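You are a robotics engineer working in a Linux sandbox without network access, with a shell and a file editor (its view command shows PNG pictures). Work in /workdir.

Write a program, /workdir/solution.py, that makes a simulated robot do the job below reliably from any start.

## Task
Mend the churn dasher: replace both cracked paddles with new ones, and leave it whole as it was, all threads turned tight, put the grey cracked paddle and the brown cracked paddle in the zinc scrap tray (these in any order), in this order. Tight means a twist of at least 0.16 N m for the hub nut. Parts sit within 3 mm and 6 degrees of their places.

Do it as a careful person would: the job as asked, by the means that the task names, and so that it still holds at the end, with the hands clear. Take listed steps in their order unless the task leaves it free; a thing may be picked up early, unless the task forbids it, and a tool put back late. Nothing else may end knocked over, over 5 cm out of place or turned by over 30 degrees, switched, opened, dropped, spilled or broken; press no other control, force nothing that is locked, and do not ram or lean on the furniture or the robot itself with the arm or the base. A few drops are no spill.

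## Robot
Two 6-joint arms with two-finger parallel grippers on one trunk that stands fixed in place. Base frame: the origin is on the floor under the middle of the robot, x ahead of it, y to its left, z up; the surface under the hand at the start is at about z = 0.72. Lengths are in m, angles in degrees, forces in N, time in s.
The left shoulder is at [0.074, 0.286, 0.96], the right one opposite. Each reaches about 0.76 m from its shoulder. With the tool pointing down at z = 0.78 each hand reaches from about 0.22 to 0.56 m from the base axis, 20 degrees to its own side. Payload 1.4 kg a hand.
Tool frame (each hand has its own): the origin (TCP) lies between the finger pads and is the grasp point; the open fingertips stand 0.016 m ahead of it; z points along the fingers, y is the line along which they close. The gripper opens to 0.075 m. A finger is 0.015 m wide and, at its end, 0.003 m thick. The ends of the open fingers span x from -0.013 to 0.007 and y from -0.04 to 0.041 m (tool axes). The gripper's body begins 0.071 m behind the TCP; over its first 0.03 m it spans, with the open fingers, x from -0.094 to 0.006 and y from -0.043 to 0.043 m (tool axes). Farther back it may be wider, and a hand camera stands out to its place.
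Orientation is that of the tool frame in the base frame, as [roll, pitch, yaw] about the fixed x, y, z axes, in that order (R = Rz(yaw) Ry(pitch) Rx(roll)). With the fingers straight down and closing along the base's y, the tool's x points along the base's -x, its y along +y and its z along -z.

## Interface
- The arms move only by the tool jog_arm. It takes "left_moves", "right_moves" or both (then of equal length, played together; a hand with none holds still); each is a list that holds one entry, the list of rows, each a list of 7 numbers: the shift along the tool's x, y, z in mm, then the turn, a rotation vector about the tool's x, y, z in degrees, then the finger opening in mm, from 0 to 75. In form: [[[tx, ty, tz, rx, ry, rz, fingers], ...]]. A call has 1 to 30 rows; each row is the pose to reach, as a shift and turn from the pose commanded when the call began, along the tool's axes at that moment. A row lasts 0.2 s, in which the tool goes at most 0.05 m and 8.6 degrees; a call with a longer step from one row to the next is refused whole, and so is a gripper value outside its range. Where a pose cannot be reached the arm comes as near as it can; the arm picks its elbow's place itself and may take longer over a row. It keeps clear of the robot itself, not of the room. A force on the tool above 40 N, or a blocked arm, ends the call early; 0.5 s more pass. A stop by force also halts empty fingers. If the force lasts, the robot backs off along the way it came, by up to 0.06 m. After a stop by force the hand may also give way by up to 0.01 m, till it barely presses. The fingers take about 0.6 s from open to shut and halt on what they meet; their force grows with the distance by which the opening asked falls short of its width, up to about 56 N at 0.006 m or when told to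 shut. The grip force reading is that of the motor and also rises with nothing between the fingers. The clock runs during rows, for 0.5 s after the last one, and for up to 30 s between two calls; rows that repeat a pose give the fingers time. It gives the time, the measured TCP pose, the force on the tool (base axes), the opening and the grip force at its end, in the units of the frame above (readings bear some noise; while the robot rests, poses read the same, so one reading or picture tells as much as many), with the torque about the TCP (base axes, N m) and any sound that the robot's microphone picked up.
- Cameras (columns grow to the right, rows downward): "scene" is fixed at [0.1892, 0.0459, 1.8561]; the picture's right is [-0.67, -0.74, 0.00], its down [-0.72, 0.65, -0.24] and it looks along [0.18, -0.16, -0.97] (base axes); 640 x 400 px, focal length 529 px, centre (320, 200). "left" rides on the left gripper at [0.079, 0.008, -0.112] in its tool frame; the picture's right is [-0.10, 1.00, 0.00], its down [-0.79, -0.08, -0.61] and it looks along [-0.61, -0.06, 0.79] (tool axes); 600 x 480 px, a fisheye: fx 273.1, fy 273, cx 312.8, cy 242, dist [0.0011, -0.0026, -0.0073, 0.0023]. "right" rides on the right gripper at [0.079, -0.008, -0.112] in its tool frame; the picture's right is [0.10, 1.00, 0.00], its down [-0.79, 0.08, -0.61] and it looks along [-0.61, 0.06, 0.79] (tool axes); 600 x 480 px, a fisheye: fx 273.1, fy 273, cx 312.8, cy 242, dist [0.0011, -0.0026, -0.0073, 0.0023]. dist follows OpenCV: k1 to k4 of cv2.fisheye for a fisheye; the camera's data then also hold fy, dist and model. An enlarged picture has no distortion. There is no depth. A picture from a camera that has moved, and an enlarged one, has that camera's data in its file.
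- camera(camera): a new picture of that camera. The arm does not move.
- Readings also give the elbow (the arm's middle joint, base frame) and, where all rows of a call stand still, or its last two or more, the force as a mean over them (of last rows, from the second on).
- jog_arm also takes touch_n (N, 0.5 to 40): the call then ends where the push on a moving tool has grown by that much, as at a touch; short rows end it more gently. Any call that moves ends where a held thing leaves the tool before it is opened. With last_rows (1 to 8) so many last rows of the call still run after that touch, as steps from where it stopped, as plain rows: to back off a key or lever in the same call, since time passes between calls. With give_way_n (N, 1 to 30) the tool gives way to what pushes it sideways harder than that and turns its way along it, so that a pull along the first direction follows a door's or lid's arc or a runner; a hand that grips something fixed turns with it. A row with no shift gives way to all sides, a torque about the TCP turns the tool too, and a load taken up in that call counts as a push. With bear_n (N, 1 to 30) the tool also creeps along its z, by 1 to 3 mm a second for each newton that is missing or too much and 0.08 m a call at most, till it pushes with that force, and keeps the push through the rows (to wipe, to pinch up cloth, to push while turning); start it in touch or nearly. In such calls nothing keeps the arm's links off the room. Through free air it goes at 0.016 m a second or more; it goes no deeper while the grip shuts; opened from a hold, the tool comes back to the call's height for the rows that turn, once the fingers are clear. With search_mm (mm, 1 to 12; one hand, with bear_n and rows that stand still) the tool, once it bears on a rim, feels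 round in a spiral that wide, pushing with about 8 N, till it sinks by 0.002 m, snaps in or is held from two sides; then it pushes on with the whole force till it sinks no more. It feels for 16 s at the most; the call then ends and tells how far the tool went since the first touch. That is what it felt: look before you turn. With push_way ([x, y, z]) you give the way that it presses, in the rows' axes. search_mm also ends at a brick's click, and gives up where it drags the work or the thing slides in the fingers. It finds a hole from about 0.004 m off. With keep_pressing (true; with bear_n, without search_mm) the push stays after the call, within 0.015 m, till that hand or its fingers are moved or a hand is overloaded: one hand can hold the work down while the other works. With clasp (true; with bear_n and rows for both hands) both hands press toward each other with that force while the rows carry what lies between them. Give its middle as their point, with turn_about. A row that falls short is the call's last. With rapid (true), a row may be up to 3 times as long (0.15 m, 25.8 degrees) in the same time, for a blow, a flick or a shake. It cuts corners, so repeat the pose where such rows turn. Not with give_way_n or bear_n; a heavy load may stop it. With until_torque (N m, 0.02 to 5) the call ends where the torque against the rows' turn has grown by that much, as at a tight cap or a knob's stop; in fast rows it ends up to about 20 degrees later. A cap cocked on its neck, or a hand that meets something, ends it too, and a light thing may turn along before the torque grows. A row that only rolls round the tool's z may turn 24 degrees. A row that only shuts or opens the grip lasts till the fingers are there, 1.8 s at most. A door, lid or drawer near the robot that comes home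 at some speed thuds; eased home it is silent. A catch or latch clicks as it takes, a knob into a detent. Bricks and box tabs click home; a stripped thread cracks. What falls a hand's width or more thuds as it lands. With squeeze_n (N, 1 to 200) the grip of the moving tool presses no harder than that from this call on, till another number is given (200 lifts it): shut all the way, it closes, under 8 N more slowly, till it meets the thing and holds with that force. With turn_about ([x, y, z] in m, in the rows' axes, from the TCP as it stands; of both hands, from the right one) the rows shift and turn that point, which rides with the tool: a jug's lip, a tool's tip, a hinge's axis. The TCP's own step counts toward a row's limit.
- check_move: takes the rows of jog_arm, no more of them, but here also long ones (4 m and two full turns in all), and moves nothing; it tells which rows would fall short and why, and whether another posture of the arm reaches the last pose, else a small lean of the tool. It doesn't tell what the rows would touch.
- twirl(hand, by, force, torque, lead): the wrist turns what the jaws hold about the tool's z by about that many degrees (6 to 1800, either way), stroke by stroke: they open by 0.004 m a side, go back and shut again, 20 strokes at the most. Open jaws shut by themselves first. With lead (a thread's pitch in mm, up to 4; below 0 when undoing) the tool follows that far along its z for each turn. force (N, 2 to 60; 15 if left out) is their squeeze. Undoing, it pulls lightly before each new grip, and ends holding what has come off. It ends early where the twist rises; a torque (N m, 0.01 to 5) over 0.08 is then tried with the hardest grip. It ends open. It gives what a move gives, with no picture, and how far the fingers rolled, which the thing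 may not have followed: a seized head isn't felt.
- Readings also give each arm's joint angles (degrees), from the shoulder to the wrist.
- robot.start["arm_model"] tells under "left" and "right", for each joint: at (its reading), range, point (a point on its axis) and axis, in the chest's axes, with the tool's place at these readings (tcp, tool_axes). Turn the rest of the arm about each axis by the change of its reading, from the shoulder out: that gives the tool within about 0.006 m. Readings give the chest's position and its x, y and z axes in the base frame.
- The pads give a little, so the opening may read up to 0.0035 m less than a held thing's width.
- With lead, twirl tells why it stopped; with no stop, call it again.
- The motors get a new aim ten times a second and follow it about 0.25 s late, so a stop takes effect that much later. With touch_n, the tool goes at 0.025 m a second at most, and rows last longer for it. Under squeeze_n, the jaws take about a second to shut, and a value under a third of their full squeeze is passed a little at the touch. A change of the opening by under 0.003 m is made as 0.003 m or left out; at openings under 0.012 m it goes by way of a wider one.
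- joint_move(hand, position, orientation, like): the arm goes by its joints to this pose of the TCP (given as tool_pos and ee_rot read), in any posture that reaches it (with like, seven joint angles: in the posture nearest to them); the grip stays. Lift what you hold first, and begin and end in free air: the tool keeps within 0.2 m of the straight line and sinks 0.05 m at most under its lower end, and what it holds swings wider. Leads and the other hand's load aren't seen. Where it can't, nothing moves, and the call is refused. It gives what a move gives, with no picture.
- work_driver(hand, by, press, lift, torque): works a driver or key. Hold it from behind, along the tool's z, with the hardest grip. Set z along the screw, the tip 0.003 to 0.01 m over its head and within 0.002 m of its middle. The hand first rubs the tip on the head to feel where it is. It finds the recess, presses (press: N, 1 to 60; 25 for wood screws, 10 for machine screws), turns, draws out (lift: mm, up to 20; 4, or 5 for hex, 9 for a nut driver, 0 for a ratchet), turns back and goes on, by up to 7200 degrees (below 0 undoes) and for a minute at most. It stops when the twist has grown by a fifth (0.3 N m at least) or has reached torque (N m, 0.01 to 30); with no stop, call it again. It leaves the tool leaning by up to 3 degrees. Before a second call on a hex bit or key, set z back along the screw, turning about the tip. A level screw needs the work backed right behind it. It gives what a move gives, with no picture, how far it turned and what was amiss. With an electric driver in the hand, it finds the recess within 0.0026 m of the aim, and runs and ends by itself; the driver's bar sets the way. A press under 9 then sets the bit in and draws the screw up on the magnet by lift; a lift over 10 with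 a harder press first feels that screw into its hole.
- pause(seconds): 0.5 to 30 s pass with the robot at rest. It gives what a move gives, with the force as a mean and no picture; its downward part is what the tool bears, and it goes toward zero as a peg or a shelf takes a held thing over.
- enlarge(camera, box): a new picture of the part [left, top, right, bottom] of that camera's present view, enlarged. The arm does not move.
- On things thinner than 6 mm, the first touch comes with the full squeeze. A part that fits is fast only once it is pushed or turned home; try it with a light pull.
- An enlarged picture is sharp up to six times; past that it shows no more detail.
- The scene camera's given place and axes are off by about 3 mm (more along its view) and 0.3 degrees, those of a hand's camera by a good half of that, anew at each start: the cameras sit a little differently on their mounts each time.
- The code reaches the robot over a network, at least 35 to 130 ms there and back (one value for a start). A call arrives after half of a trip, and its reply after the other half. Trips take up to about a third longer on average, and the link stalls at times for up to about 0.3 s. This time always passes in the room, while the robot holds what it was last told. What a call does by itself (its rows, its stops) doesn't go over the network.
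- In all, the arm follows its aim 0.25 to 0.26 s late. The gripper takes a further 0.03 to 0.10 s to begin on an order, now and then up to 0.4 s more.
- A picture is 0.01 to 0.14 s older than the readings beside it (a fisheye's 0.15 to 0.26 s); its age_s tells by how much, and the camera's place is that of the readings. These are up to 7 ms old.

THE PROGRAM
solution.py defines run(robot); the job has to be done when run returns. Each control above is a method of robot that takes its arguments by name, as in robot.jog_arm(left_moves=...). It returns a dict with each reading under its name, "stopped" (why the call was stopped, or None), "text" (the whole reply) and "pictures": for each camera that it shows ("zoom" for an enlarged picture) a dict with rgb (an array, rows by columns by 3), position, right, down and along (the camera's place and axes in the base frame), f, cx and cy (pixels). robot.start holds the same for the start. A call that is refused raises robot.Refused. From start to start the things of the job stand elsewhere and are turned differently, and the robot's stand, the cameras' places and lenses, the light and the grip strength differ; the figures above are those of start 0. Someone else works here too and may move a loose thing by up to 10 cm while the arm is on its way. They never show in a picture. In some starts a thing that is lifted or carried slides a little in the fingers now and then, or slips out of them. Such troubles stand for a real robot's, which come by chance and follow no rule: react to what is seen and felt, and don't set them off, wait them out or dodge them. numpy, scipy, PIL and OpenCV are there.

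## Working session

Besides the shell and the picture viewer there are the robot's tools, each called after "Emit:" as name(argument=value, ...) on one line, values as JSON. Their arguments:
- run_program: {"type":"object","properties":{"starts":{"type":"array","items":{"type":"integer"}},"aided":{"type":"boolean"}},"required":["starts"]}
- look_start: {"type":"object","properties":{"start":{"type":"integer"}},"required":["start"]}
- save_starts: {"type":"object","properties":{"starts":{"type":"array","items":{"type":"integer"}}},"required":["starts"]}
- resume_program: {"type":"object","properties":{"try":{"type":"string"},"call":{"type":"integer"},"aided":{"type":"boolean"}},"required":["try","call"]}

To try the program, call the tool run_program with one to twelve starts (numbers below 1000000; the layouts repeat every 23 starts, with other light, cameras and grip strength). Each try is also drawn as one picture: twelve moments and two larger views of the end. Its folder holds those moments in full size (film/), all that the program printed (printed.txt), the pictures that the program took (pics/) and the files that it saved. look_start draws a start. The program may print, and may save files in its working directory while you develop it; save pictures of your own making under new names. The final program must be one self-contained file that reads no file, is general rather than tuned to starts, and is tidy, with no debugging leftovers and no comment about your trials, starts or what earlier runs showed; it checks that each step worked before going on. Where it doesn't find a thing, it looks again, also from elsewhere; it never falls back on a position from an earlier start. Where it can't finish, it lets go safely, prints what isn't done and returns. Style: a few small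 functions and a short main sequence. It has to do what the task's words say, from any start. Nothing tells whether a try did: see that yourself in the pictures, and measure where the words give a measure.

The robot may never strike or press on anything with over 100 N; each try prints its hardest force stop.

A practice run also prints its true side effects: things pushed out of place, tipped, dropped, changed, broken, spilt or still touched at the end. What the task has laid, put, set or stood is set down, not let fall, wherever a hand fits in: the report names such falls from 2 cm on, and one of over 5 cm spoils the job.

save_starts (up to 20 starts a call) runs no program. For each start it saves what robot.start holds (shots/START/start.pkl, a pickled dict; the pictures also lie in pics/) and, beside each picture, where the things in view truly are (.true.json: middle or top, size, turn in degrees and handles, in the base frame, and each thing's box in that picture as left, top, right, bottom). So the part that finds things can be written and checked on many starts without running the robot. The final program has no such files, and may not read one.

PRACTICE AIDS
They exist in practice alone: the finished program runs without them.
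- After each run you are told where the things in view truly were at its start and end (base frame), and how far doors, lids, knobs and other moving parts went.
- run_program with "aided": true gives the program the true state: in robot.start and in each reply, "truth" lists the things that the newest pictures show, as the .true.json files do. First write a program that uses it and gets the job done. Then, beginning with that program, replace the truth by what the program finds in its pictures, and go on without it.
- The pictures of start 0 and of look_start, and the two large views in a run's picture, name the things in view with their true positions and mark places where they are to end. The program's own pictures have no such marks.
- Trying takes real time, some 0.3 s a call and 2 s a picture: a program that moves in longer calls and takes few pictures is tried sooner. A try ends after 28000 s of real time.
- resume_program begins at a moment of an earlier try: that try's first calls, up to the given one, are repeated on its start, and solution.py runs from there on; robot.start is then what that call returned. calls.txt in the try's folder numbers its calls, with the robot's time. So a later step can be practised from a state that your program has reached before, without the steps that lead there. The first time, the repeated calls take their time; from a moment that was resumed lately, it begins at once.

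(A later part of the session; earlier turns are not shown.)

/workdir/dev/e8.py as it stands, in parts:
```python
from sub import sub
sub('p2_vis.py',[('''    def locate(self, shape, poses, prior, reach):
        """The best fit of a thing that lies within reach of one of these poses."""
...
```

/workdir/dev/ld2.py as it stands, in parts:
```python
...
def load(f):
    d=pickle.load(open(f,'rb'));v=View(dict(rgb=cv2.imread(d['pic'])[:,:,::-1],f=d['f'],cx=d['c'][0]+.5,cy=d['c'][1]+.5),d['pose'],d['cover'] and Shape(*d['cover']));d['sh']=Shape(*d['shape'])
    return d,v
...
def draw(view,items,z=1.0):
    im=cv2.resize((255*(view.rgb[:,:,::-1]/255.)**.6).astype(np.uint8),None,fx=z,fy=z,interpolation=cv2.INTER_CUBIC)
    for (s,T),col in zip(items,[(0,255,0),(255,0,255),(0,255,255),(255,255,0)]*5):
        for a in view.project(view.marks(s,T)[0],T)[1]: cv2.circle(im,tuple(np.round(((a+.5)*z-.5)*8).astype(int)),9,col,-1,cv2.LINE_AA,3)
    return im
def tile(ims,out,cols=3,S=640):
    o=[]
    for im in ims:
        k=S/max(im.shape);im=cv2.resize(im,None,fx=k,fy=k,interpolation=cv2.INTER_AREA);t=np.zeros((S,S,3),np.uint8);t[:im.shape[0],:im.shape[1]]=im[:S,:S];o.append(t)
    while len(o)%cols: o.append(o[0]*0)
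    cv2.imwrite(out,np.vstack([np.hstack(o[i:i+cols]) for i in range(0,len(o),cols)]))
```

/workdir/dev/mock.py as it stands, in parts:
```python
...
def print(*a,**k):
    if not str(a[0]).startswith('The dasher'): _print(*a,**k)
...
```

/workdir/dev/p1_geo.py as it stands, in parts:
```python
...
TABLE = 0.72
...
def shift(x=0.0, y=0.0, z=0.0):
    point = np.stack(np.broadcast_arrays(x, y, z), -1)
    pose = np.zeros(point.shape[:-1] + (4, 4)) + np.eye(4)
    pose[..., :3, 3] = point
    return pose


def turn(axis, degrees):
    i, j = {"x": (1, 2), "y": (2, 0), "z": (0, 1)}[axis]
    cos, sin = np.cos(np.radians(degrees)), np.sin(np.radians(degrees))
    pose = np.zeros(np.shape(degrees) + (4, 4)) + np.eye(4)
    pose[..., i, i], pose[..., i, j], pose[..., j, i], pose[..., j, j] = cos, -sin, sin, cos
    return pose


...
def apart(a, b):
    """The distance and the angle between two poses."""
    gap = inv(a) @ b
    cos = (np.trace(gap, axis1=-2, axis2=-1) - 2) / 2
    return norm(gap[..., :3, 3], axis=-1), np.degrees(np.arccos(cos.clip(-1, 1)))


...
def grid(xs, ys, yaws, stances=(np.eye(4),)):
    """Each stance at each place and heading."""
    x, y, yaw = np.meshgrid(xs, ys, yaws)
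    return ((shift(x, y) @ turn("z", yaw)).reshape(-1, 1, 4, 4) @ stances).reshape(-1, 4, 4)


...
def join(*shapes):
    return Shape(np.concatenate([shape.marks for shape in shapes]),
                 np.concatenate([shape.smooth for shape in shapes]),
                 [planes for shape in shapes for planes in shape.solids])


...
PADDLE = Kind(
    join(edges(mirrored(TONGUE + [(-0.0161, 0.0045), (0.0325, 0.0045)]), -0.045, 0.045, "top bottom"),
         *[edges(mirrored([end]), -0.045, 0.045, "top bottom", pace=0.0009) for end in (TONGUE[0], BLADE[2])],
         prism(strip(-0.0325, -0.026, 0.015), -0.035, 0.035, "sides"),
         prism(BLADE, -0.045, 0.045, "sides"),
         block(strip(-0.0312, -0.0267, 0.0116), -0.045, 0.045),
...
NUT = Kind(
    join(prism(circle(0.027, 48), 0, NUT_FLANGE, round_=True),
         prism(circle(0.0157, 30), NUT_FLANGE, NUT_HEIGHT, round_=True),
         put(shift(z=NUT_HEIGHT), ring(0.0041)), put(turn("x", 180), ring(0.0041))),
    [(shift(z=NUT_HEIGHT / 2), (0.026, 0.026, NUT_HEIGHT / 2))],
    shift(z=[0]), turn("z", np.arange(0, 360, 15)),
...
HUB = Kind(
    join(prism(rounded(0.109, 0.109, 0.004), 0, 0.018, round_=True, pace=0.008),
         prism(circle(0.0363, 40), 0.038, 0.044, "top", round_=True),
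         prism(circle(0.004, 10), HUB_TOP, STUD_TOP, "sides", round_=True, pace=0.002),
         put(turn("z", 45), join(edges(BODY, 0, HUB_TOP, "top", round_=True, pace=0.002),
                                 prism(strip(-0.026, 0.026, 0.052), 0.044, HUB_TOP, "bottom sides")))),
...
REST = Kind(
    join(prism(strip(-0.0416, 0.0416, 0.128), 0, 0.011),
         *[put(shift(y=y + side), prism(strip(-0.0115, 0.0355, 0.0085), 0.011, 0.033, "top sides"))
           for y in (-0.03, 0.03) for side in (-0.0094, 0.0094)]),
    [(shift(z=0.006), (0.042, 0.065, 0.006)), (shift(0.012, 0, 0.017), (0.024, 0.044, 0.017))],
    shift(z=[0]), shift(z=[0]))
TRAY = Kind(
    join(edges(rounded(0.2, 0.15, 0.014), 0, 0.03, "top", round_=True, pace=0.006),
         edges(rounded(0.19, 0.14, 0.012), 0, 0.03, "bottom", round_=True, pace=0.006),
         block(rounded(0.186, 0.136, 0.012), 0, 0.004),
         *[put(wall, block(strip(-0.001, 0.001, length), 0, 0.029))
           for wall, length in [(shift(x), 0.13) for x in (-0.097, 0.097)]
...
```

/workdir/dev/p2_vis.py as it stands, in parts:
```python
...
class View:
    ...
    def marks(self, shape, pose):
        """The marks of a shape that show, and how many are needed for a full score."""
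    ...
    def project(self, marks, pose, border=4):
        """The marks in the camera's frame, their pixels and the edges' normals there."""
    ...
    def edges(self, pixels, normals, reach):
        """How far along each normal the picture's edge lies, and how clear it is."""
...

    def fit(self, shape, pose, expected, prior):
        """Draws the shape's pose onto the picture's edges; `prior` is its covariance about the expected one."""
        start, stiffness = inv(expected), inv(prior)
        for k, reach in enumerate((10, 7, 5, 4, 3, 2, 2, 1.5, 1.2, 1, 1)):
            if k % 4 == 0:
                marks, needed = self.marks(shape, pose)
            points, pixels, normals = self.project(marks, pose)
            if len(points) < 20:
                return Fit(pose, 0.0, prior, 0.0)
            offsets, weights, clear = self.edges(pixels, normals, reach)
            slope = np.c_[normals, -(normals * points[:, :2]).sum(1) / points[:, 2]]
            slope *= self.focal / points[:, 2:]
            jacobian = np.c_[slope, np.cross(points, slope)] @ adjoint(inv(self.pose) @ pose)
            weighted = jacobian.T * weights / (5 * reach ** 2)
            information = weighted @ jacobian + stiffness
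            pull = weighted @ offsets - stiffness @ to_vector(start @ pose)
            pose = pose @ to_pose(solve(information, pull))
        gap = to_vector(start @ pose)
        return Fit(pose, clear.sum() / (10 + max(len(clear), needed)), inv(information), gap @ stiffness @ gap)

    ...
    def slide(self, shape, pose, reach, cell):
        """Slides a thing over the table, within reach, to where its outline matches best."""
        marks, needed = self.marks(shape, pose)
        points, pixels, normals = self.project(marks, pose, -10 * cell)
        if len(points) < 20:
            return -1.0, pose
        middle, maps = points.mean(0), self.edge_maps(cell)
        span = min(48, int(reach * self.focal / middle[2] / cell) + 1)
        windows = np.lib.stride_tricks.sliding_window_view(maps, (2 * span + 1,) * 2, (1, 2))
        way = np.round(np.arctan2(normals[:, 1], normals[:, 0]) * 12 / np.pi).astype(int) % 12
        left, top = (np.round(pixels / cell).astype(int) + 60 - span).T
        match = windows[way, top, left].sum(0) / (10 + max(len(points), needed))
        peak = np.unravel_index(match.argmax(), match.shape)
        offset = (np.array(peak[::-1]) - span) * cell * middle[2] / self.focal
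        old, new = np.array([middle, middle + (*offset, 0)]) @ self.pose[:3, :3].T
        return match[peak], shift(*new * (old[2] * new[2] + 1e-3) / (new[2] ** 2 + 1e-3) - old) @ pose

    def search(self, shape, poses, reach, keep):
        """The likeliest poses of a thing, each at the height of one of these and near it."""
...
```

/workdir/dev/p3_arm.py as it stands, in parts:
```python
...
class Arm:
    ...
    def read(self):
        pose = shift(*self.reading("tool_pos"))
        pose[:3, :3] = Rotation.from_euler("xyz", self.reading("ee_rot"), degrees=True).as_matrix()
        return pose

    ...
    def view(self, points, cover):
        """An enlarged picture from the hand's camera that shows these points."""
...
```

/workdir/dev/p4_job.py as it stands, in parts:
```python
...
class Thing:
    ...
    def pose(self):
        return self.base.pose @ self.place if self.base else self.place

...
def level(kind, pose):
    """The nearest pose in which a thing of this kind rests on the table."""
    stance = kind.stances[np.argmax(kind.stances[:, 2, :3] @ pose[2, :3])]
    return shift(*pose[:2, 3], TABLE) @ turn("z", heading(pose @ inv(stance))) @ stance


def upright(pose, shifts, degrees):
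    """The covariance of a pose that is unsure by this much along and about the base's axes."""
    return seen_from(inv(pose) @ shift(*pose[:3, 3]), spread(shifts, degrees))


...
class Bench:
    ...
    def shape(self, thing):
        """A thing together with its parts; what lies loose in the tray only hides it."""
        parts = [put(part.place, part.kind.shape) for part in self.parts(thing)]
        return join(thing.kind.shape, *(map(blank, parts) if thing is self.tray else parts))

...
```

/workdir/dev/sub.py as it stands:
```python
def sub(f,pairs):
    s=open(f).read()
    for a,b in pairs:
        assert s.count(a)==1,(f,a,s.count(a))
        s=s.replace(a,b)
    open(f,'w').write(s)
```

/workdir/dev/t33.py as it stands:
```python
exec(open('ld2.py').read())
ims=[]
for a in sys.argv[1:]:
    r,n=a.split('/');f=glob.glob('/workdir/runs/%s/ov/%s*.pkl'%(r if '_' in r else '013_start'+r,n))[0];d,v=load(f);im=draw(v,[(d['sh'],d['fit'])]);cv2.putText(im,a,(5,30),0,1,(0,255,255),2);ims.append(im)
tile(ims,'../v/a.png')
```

View /workdir/v/a.png

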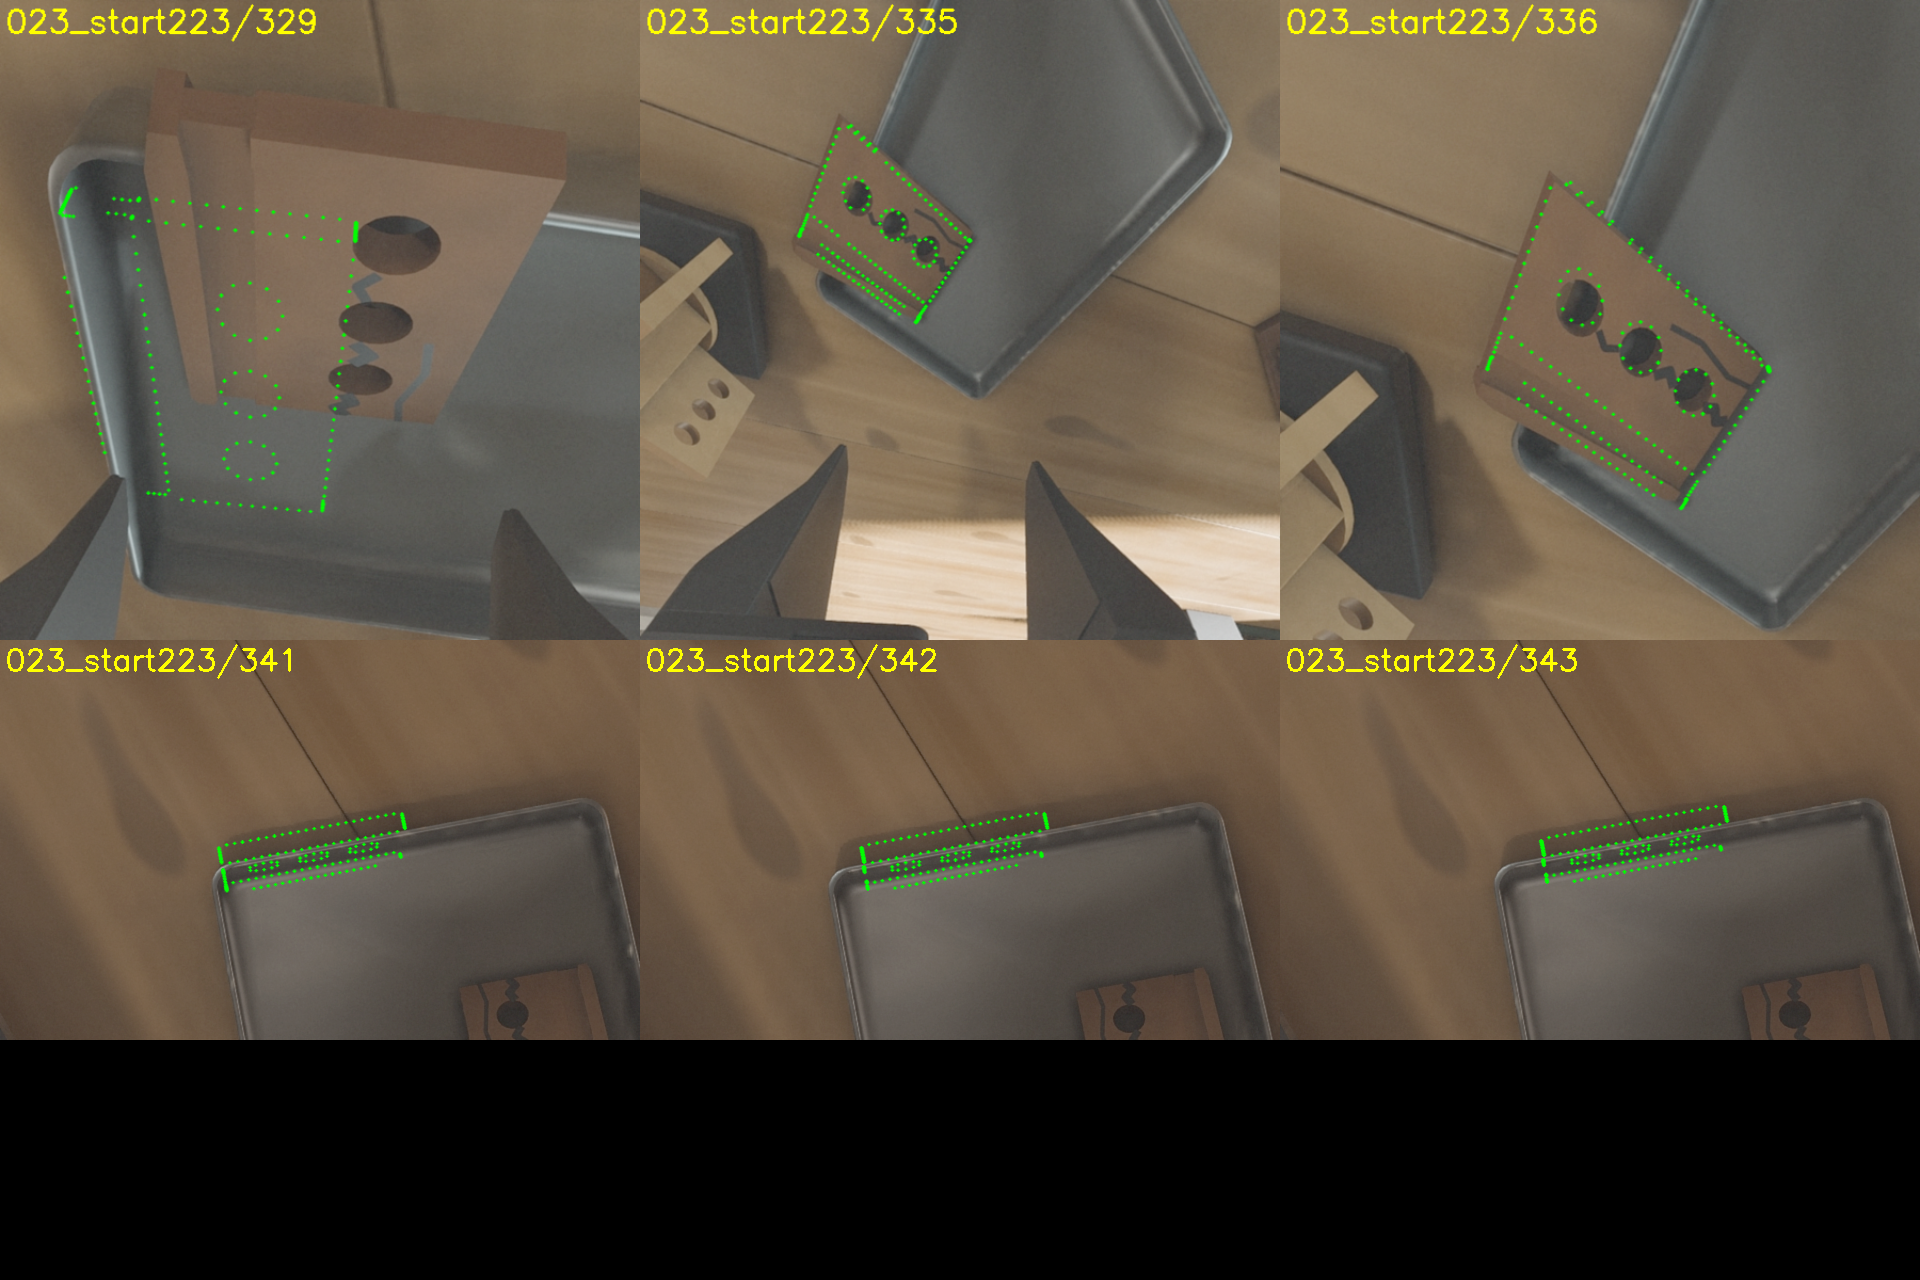

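```bash
cd /workdir/dev; grep -a "FIND brown paddle  #335" ../runs/023_start223/log.txt | tr '#' '\n' | cut -c1-70; cat > t61.py <<'E'
exec(open('ld2.py').read())
kind=PADDLE;shape=PADDLE.shape
LEANS=np.array([shift(z=.022)@turn('z',a)@turn('x',27)@turn('z',-a)@kind.stances[1] for a in (0,90,180,270)])
ST=np.r_[kind.stances[[0,1,3,4]],LEANS]
def tilt(P): return apart(P,level(kind,P))[1]
def settle(view,places,reach,keep,*starts,mode=0):
    view.wary=True
    def pr(s):
        t=tilt(s) if mode==0 else 21
        return upright(s,(.01,.01,.003+t/3000),(1.5+t/3,1.5+t/3,8))
    fits=[view.fit(shape,s,s,pr(s)) for s in [*starts,*view.search(shape,places,reach,keep)]]
    return sorted(fits,key=lambda f:-f.score)
ims=[]
for a in sys.argv[1:]:
    r,n=a.split('/');f=glob.glob('/workdir/runs/%s/ov/%s*.pkl'%(r,n))[0];d,v=load(f);yaws=np.arange(-180,180,10)
    o,ax=v.pose[:3,3],v.pose[:3,2];c=o+ax*(TABLE-o[2])/ax[2]
    if o[2]>1.5: xs,ys=np.arange(0.29, 0.75, 0.11), np.arange(-0.55, 0.6, 0.11)
    else: xs,ys=np.add.outer(c[:2],np.linspace(-.16,.16,5))
    for mode in 0,1:
        t0=time.time();fs=settle(v,shift(z=TABLE)@grid(xs,ys,yaws,ST),.55*(xs[1]-xs[0]),8,mode=mode)
        print(a,mode,'%.1fs'%(time.time()-t0),[('%.2f'%f.score,(f.pose[:3,3]*1e3).round().tolist(),'%.0f'%tilt(f.pose)) for f in fs[:4]],flush=True)
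    ims.append(draw(v,[(shape,f.pose) for f in fs[:3]]))
tile(ims,'../v/a.png')
E
OMP_NUM_THREADS=1 python3 t61.py 023_start223/335 023_start223/340 023_start223/346 023_start223/352 023_start223/358 023_start224/208
```

```text
  FIND brown paddle  
335 [0.28 0.25 0.21] n131 d(1.2 -1.2 -1.0|167.5 -63.9 9.4) 
336 [0.28 0.27 0.26] n157 d(-2.2 0.5 2.6|-0.3 -0.1 0.6) 
337 [0.28 0.27 0.25] n140 d(0.5 -1.6 -3.9|-0.4 0.0 -0.3) 
338 [0.22 0.2  0.19] n113 d(2.1 3.7 -1.1|-0.6 -1.0 -0.4) 
340 [0.54 0.52 0.51] n108 d(-7.9 3.0 -0.0|1.1 -0.5 0.7) 
341 [0.4  0.35 0.33] n107 d(-6.4 -1.6 0.1|-0.3 -0.6 179.8) 
342 [0.38 0.35 0.31] n103 d(-5.5 -1.9 -0.1|0.1 1.0 -179.5) 
343 [0.39 0.33 0.3 ] n105 d(12.8 -8.2 0.2|-0.1 -0.3 177.8) 
346 [0.33 0.31 0.26] n125 d(-0.8 -4.5 -0.5|-0.3 -0.8 0.1) 
347 [0.3  0.25 0.21] n119 d(-0.4 -1.1 -0.4|-0.3 -0.0 -0.2) 
348 [0.31 0.26 0.23] n122 d(-0.2 -0.5 -0.2|-0.5 0.2 0.2) 
349 [0.31 0.24 0.22] n120 d(2.1 0.2 -0.7|0.4 0.7 -178.3) 
352 [0.35 0.33 0.3 ] n119 d(-10.5 4.7 -0.4|-63.3 -168.4 -4.7) 
353 [0.32 0.3  0.25] n105 d(10.4 -6.4 0.3|-2.2 -4.9 179.8) 
354 [0.32 0.3  0.28] n92 d(10.5 -1.7 -0.0|-167.3 63.1 -0.3) 
355 [0.33 0.28 0.27] n113 d(-0.4 -3.0 -0.4|63.7 167.8 -2.0) 
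358 [0.37 0.35 0.32] n167 d(126.3 -78.3 -21.5|121.7 -35.9 -117.4) 
359 [0.32 0.31 0.3 ] n150 d(1.1 0.5 -1.6|-175.7 34.7 -12.6) 
360 [0.39 0.34 0.3 ] n79 d(4.2 9.9 0.1|-0.2 -0.3 0.1) 
361 [0.33 0.31 0.18] n167 d(0.8 0.7 -0.9|0.2 0.4 -0.0) 
364 [0.4  0.39 0.38] n153 d(0.2 0.2 -0.1|-0.2 0.2 -179.4) 
365 [0.29 0.28 0.27] n152 d(0.3 -0.9 0.7|1.2 -0.1 -180.0) 
366 [0.29 0.28 0.27] n153 d(0.7 -0.8 -0.3|-0.6 -0.7 -0.3) 
369 [0.19 0.18 0.17] n154 d(29.1 -137.5 0.5|-162.7 -75.6 9.8) 
370 [0.17 0.16 0.15] n157 d(4.8 35.9 -1.4|-60.3 162.7 -0.3) 
371 [0.24 0.23 0.21] n147 d(0.3 -0.0 -0.2|-0.1 0.3 -1.5) 
372 [0.23 0.17 0.15] n151 d(0.7 0.0 -0.6|0.2 0.5 -1.4) 
375 [0.47 0.46 0.36] n83 d(-0.7 -1.8 0.4|-0.5 0.5 -179.7) 
376 [0.41 0.39 0.35] n83 d(-0.5 0.2 0.1|-0.1 0.2 0.0) 
377 [0.47 0.39 0.37] n84 d(3.2 9.8 0.9|1.5 -0.4 180.0)   cpu 68.3 [435
023_start223/335 0 7.3s [('0.39', [958.0, 165.0, 742.0], '24'), ('0.38', [942.0, 182.0, 746.0], '27'), ('0.34', [699.0, -93.0, 750.0], '26'), ('0.32', [657.0, -28.0, 740.0], '41')]
023_start223/335 1 7.2s [('0.41', [943.0, 182.0, 746.0], '27'), ('0.35', [957.0, 165.0, 742.0], '25'), ('0.34', [699.0, -92.0, 750.0], '27'), ('0.33', [657.0, -28.0, 741.0], '41')]
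023_start223/340 0 15.8s [('0.55', [335.0, 7.0, 752.0], '1'), ('0.52', [336.0, 7.0, 752.0], '1'), ('0.51', [346.0, 3.0, 752.0], '1'), ('0.49', [334.0, 6.0, 752.0], '1')]
023_start223/340 1 15.5s [('0.46', [335.0, 7.0, 752.0], '9'), ('0.42', [333.0, 8.0, 753.0], '5'), ('0.40', [382.0, -282.0, 753.0], '0'), ('0.39', [333.0, 7.0, 752.0], '10')]
023_start223/346 0 8.0s [('0.35', [568.0, 253.0, 744.0], '40'), ('0.30', [578.0, 242.0, 743.0], '32'), ('0.25', [574.0, 249.0, 743.0], '35'), ('0.23', [593.0, 185.0, 739.0], '31')]
023_start223/346 1 8.4s [('0.26', [578.0, 241.0, 743.0], '31'), ('0.22', [567.0, 253.0, 741.0], '38'), ('0.20', [595.0, 183.0, 738.0], '38'), ('0.19', [575.0, 248.0, 743.0], '33')]
023_start223/352 0 7.7s [('0.37', [734.0, -419.0, 747.0], '30'), ('0.37', [889.0, -585.0, 756.0], '40'), ('0.35', [733.0, -348.0, 748.0], '25'), ('0.33', [735.0, -356.0, 747.0], '30')]
023_start223/352 1 7.7s [('0.37', [887.0, -583.0, 749.0], '27'), ('0.35', [734.0, -419.0, 747.0], '30'), ('0.35', [733.0, -348.0, 748.0], '25'), ('0.34', [734.0, -380.0, 747.0], '35')]
023_start223/358 0 8.4s [('0.52', [854.0, 303.0, 748.0], '20'), ('0.26', [571.0, 224.0, 735.0], '35'), ('0.25', [573.0, 224.0, 740.0], '33'), ('0.21', [573.0, 231.0, 739.0], '26')]
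023_start223/358 1 8.0s [('0.53', [854.0, 303.0, 748.0], '20'), ('0.28', [575.0, 211.0, 738.0], '40'), ('0.25', [570.0, 223.0, 736.0], '36'), ('0.24', [572.0, 226.0, 740.0], '33')]
023_start224/208 0 8.0s [('0.61', [371.0, 139.0, 763.0], '0'), ('0.55', [371.0, 140.0, 763.0], '0'), ('0.52', [707.0, 331.0, 750.0], '22'), ('0.52', [703.0, 335.0, 750.0], '22')]
023_start224/208 1 7.6s [('0.52', [703.0, 335.0, 750.0], '22'), ('0.51', [708.0, 331.0, 750.0], '22'), ('0.50', [566.0, -85.0, 751.0], '28'), ('0.49', [567.0, -81.0, 749.0], '28')]
```

View /workdir/v/a.png

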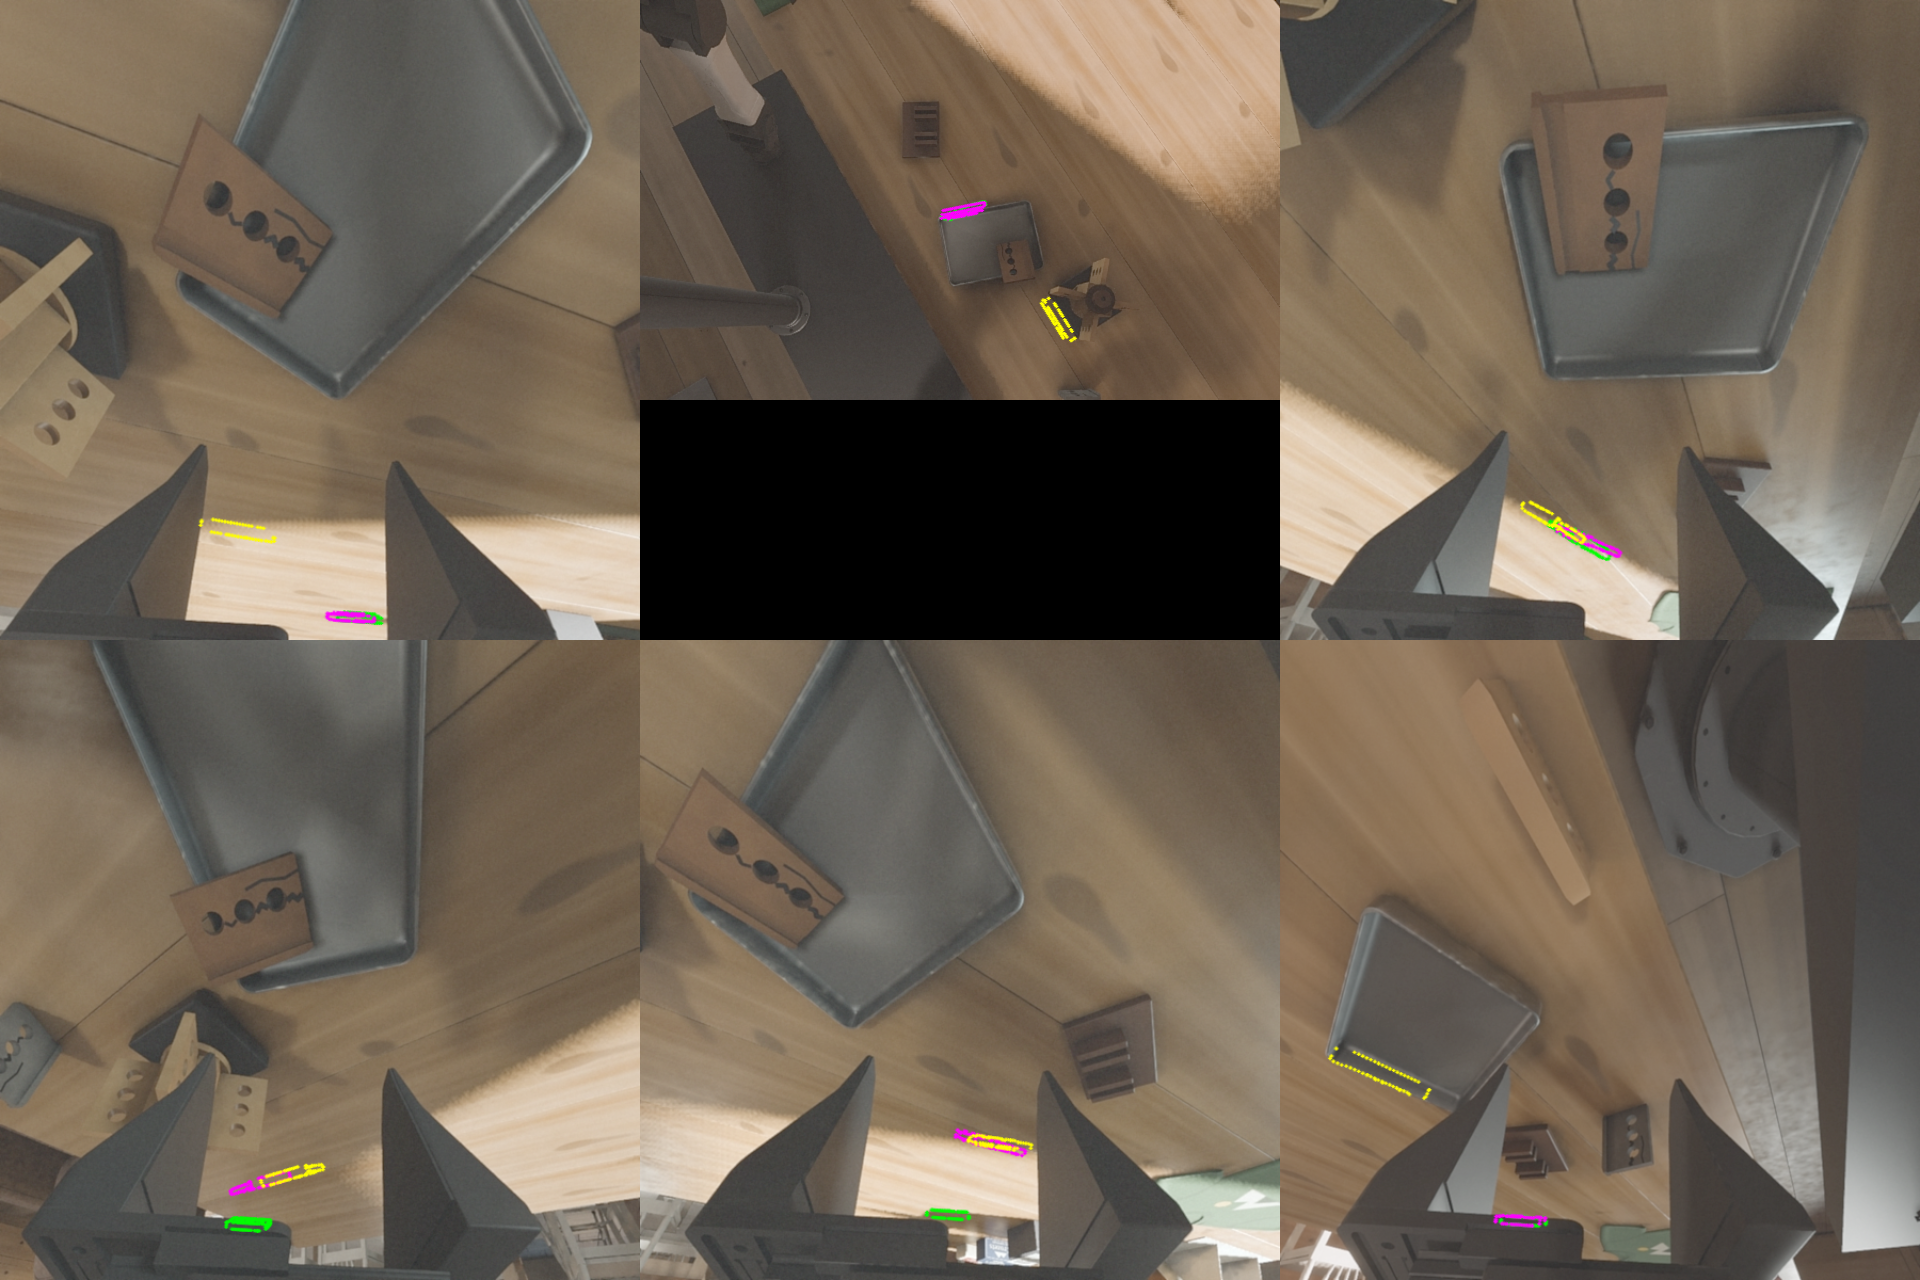

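```bash
cd /workdir/dev; python3 - <<'E'
from sub import sub
sub('p2_vis.py',[
('''    def fit(self, shape, pose, expected, prior):''','''    def score(self, matches, normals, needed):
        """The share of marks that meet an edge; when wary, of those in the direction where it is least."""
        ways = (normals @ np.linalg.eigh(normals.T @ normals)[1]) ** 2 if self.wary else np.ones((len(normals), 1))
        totals = 10 / ways.shape[1] + ways.sum(0) * max(1, needed / len(normals))
        return np.tensordot(matches, (ways / totals).astype(matches.dtype), (0, 0)).min(-1)

    def fit(self, shape, pose, expected, prior):'''),
('''clear.sum() / (10 + max(len(clear), needed)), inv(information)''','''self.score(clear, normals, needed), inv(information)'''),
('''        match = windows[way, top, left].sum(0) / (10 + max(len(points), needed))
''','''        match = self.score(windows[way, top, left], normals, needed)
'''),
])
E
cat > t62.py <<'E'
exec(open('ld2.py').read())
import re,collections
rows=collections.defaultdict(list)
for f in sorted(glob.glob('/workdir/runs/0[12]*/ov/*find*.pkl')):
    try: d,v=load(f)
    except Exception as e: continue
    k=d['kind'];kind=NUT if 'nut' in k else HUB if 'dasher' in k else TRAY if 'tray' in k else REST if 'rest' in k else PADDLE
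    sh=PADDLE.shape if kind is PADDLE else d['sh'];v.wary=True
    m,need=v.marks(sh,d['fit']);p,px,n=v.project(m,d['fit'])
    if len(p)<20: continue
    c=v.edges(px,n,1)[2];old=c.sum()/(10+max(len(c),need));new=v.score(c,n,need)
    cam='scene' if d['pose'][2,3]>1.5 else 'hand'
    rows[('paddle' if kind is PADDLE else k,cam)].append((old,new,f.split('/')[3][:13]+'/'+f.split('/')[-1][:3],len(m)))
for k,r in rows.items():
    a=np.array([x[:2] for x in r]);print(k,len(r))
    if k[0]=='paddle': print('  '+'; '.join('%.2f>%.2f %s n%d'%x for x in sorted(r,reverse=True) if x[0]>.42 or x[1]>.35))
    else: print('  old',np.percentile(a[:,0],[0,5,25,50,100]),'new',np.percentile(a[:,1],[0,5,25,50,100]),'; '.join('%.2f>%.2f %s n%d'%x for x in sorted(r,key=lambda x:x[1])[:6]))
E
OMP_NUM_THREADS=1 python3 t62.py
```

```text
('dasher', 'scene') 168
  old [0.53 0.56 0.62 0.66 0.78] new [0.51 0.55 0.6  0.64 0.78] 0.53>0.51 018_start122/003 n493; 0.55>0.51 022_start217/003 n470; 0.55>0.52 018_start135/003 n481; 0.54>0.53 018_start103/003 n503; 0.54>0.53 021_start103/003 n503; 0.56>0.53 022_start209/003 n514
('scrap tray', 'scene') 178
  old [0.36 0.38 0.6  0.66 0.81] new [0.35 0.37 0.53 0.61 0.79] 0.37>0.35 015_start51/447 n254; 0.37>0.35 015_start51/660 n253; 0.37>0.36 015_start51/533 n255; 0.36>0.36 015_start51/357 n253; 0.38>0.36 015_start51/535 n256; 0.38>0.36 015_start51/780 n255
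('paddle rest', 'scene') 156
  old [0.08 0.18 0.57 0.61 0.72] new [0.03 0.11 0.51 0.57 0.68] 0.08>0.03 013_start3/010 n307; 0.13>0.04 013_start11/008 n372; 0.14>0.05 013_start11/009 n361; 0.09>0.05 013_start3/009 n335; 0.10>0.07 013_start3/008 n320; 0.18>0.09 013_start3/007 n377
('paddle', 'hand') 202
  0.77>0.77 013_start20/371 n160; 0.74>0.73 013_start14/366 n164; 0.74>0.45 023_start222/139 n87; 0.73>0.68 023_start223/116 n166; 0.73>0.63 013_start20/342 n159; 0.72>0.72 013_start20/370 n159; 0.72>0.45 023_start222/140 n85; 0.72>0.69 013_start16/397 n167; 0.71>0.68 018_start129/138 n156; 0.71>0.66 020_start208/201 n162; 0.70>0.63 013_start20/341 n158; 0.69>0.64 015_start48/146 n126; 0.69>0.68 023_start224/209 n116; 0.69>0.63 013_start14/365 n166; 0.68>0.68 018_start129/354 n159; 0.67>0.65 013_start16/396 n143; 0.65>0.64 018_start129/353 n161; 0.65>0.55 023_start223/115 n164; 0.63>0.58 018_start129/137 n156; 0.61>0.56 023_start227/229 n140; 0.61>0.60 023_start224/208 n157; 0.60>0.57 022_start51/099 n154; 0.60>0.54 020_start208/200 n158; 0.60>0.53 023_start227/230 n140; 0.59>0.51 013_start2/382 n159; 0.56>0.48 013_start2/383 n171; 0.56>0.55 022_start51/098 n159; 0.55>0.44 020_start51/121 n96; 0.54>0.37 023_start223/439 n90; 0.51>0.37 023_start223/626 n44; 0.51>0.10 023_start223/605 n82; 0.50>0.10 020_start51/118 n48; 0.49>0.30 023_start223/627 n46; 0.49>0.19 023_start223/598 n85; 0.47>0.41 020_start51/101 n133; 0.46>0.14 023_start223/600 n86; 0.46>0.17 023_start223/513 n90; 0.45>0.11 023_start223/599 n84; 0.45>0.27 023_start223/618 n75; 0.44>0.28 023_start223/615 n108; 0.44>0.06 023_start223/604 n53; 0.43>0.14 023_start223/375 n83; 0.43>0.17 023_start223/404 n77; 0.43>0.08 023_start223/519 n73; 0.43>0.14 023_start223/377 n84; 0.42>0.07 023_start223/574 n69; 0.42>0.23 023_start223/616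 n67
('hub nut', 'hand') 18
  old [0.57 0.6  0.62 0.63 0.72] new [0.54 0.58 0.6  0.61 0.71] 0.57>0.54 013_start11/252 n87; 0.61>0.59 020_start208/271 n95; 0.62>0.59 020_start208/272 n92; 0.61>0.60 013_start13/089 n95; 0.60>0.60 013_start0/064 n87; 0.63>0.60 020_start200/081 n87
('paddle rest', 'hand') 10
  old [0.11 0.2  0.33 0.36 0.62] new [0.11 0.18 0.3  0.32 0.62] 0.11>0.11 013_start11/016 n237; 0.30>0.26 013_start3/014 n165; 0.35>0.30 013_start11/019 n282; 0.37>0.31 013_start3/013 n166; 0.36>0.32 013_start11/013 n265; 0.32>0.32 013_start11/015 n278
('scrap tray', 'hand') 277
  old [0.13 0.18 0.25 0.32 0.62] new [0.07 0.13 0.21 0.29 0.6 ] 0.18>0.07 015_start51/441 n236; 0.19>0.11 015_start51/718 n244; 0.17>0.11 015_start51/723 n264; 0.20>0.11 015_start51/722 n203; 0.13>0.11 015_start51/725 n244; 0.18>0.12 015_start51/511 n225
('paddle', 'scene') 23
  0.75>0.46 023_start224/377 n54; 0.73>0.44 023_start224/378 n55; 0.63>0.25 020_start51/106 n62; 0.54>0.29 023_start223/392 n110; 0.54>0.21 023_start223/340 n108; 0.51>0.27 023_start223/477 n111; 0.50>0.19 023_start223/562 n116; 0.50>0.20 023_start223/620 n114
```

```bash
cd /workdir/dev; cat >> t62.py <<'E'
print()
for k in ('scrap tray','scene'),('paddle rest','scene'):
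    r=[x for x in rows[k] if x[2][:3]>='018'];print(k,len(r),'; '.join('%.2f>%.2f %s n%d'%x for x in sorted(r,key=lambda x:x[1])[:14]))
E
OMP_NUM_THREADS=1 python3 t62.py | tail -2; sed -i 's/    else: xs,ys=np.add.outer(c\[:2\],np.linspace(-.16,.16,5))/    else: xs,ys=np.add.outer((v.pose@shift(0,.03,.136))[:2,3],np.linspace(-.16,.16,5))/' t61.py; OMP_NUM_THREADS=1 python3 t61.py 023_start223/335 023_start223/340 023_start223/346 023_start223/352 023_start223/358 023_start224/208
```

```text
('scrap tray', 'scene') 74 0.66>0.41 018_start129/006 n110; 0.54>0.44 021_start206/005 n111; 0.54>0.45 020_start206/005 n111; 0.54>0.45 022_start206/005 n111; 0.53>0.51 023_start223/005 n131; 0.61>0.52 018_start129/005 n111; 0.53>0.52 022_start212/005 n129; 0.60>0.53 022_start217/005 n111; 0.64>0.55 018_start103/006 n110; 0.63>0.55 018_start107/006 n111; 0.64>0.55 021_start103/006 n110; 0.57>0.56 020_start204/005 n111; 0.70>0.56 023_start224/005 n113; 0.61>0.56 018_start135/005 n111
('paddle rest', 'scene') 74 0.49>0.44 018_start122/007 n351; 0.56>0.46 018_start135/008 n297; 0.60>0.47 022_start215/008 n310; 0.58>0.49 023_start222/008 n267; 0.57>0.49 018_start101/008 n313; 0.62>0.49 023_start224/008 n332; 0.57>0.49 023_start223/008 n348; 0.51>0.50 020_start200/007 n363; 0.52>0.50 022_start212/007 n388; 0.61>0.51 022_start210/008 n303; 0.51>0.51 023_start223/007 n344; 0.52>0.51 018_start105/007 n392; 0.53>0.51 021_start206/007 n371; 0.58>0.51 018_start129/007 n343
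023_start223/335 0 11.0s [('0.37', [379.0, -134.0, 745.0], '20'), ('0.29', [383.0, -134.0, 728.0], '0'), ('0.26', [374.0, -133.0, 741.0], '29'), ('0.23', [383.0, -136.0, 745.0], '30')]
023_start223/335 1 11.5s [('0.40', [380.0, -134.0, 742.0], '17'), ('0.34', [378.0, -134.0, 748.0], '22'), ('0.24', [690.0, -99.0, 749.0], '6'), ('0.24', [374.0, -133.0, 740.0], '29')]
023_start223/340 0 18.5s [('0.54', [373.0, -140.0, 750.0], '24'), ('0.47', [374.0, -137.0, 749.0], '33'), ('0.42', [374.0, -137.0, 750.0], '32'), ('0.40', [365.0, 221.0, 765.0], '1')]
023_start223/340 1 18.8s [('0.53', [373.0, -140.0, 749.0], '24'), ('0.46', [375.0, -137.0, 748.0], '32'), ('0.41', [374.0, -137.0, 749.0], '32'), ('0.37', [377.0, -135.0, 748.0], '22')]
023_start223/346 0 11.4s [('0.29', [379.0, -132.0, 746.0], '9'), ('0.28', [381.0, -132.0, 723.0], '1'), ('0.27', [298.0, -125.0, 752.0], '1'), ('0.26', [377.0, -137.0, 736.0], '36')]
023_start223/346 1 11.3s [('0.32', [380.0, -132.0, 732.0], '11'), ('0.31', [379.0, -132.0, 746.0], '10'), ('0.23', [378.0, -137.0, 735.0], '36'), ('0.22', [412.0, -69.0, 745.0], '20')]
023_start223/352 0 11.7s [('0.43', [379.0, -135.0, 745.0], '26'), ('0.34', [380.0, -124.0, 753.0], '28'), ('0.22', [390.0, -134.0, 751.0], '0'), ('0.20', [424.0, -253.0, 750.0], '29')]
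023_start223/352 1 11.7s [('0.41', [379.0, -135.0, 746.0], '25'), ('0.32', [380.0, -124.0, 753.0], '28'), ('0.22', [424.0, -254.0, 750.0], '29'), ('0.20', [405.0, -54.0, 761.0], '22')]
023_start223/358 0 12.2s [('0.30', [329.0, 186.0, 742.0], '8'), ('0.26', [334.0, 193.0, 742.0], '42'), ('0.23', [282.0, -108.0, 752.0], '0'), ('0.21', [282.0, -108.0, 754.0], '0')]
023_start223/358 1 11.0s [('0.32', [280.0, -108.0, 755.0], '5'), ('0.29', [329.0, 186.0, 744.0], '3'), ('0.27', [329.0, 184.0, 747.0], '5'), ('0.26', [279.0, -108.0, 759.0], '4')]
023_start224/208 0 12.0s [('0.61', [371.0, 139.0, 764.0], '0'), ('0.59', [370.0, 138.0, 764.0], '0'), ('0.58', [371.0, 139.0, 763.0], '0'), ('0.45', [372.0, 142.0, 762.0], '1')]
023_start224/208 1 11.7s [('0.61', [371.0, 140.0, 763.0], '0'), ('0.48', [371.0, 140.0, 763.0], '0'), ('0.45', [372.0, 141.0, 762.0], '1'), ('0.38', [374.0, 145.0, 760.0], '2')]
```

```bash
cd /workdir/dev; OMP_NUM_THREADS=1 python3 t33.py 023_start223/439 023_start223/626 023_start223/627 020_start51/121 018_start129/006 023_start223/392 2>&1 | tail -3
```

```text
(no output)
```

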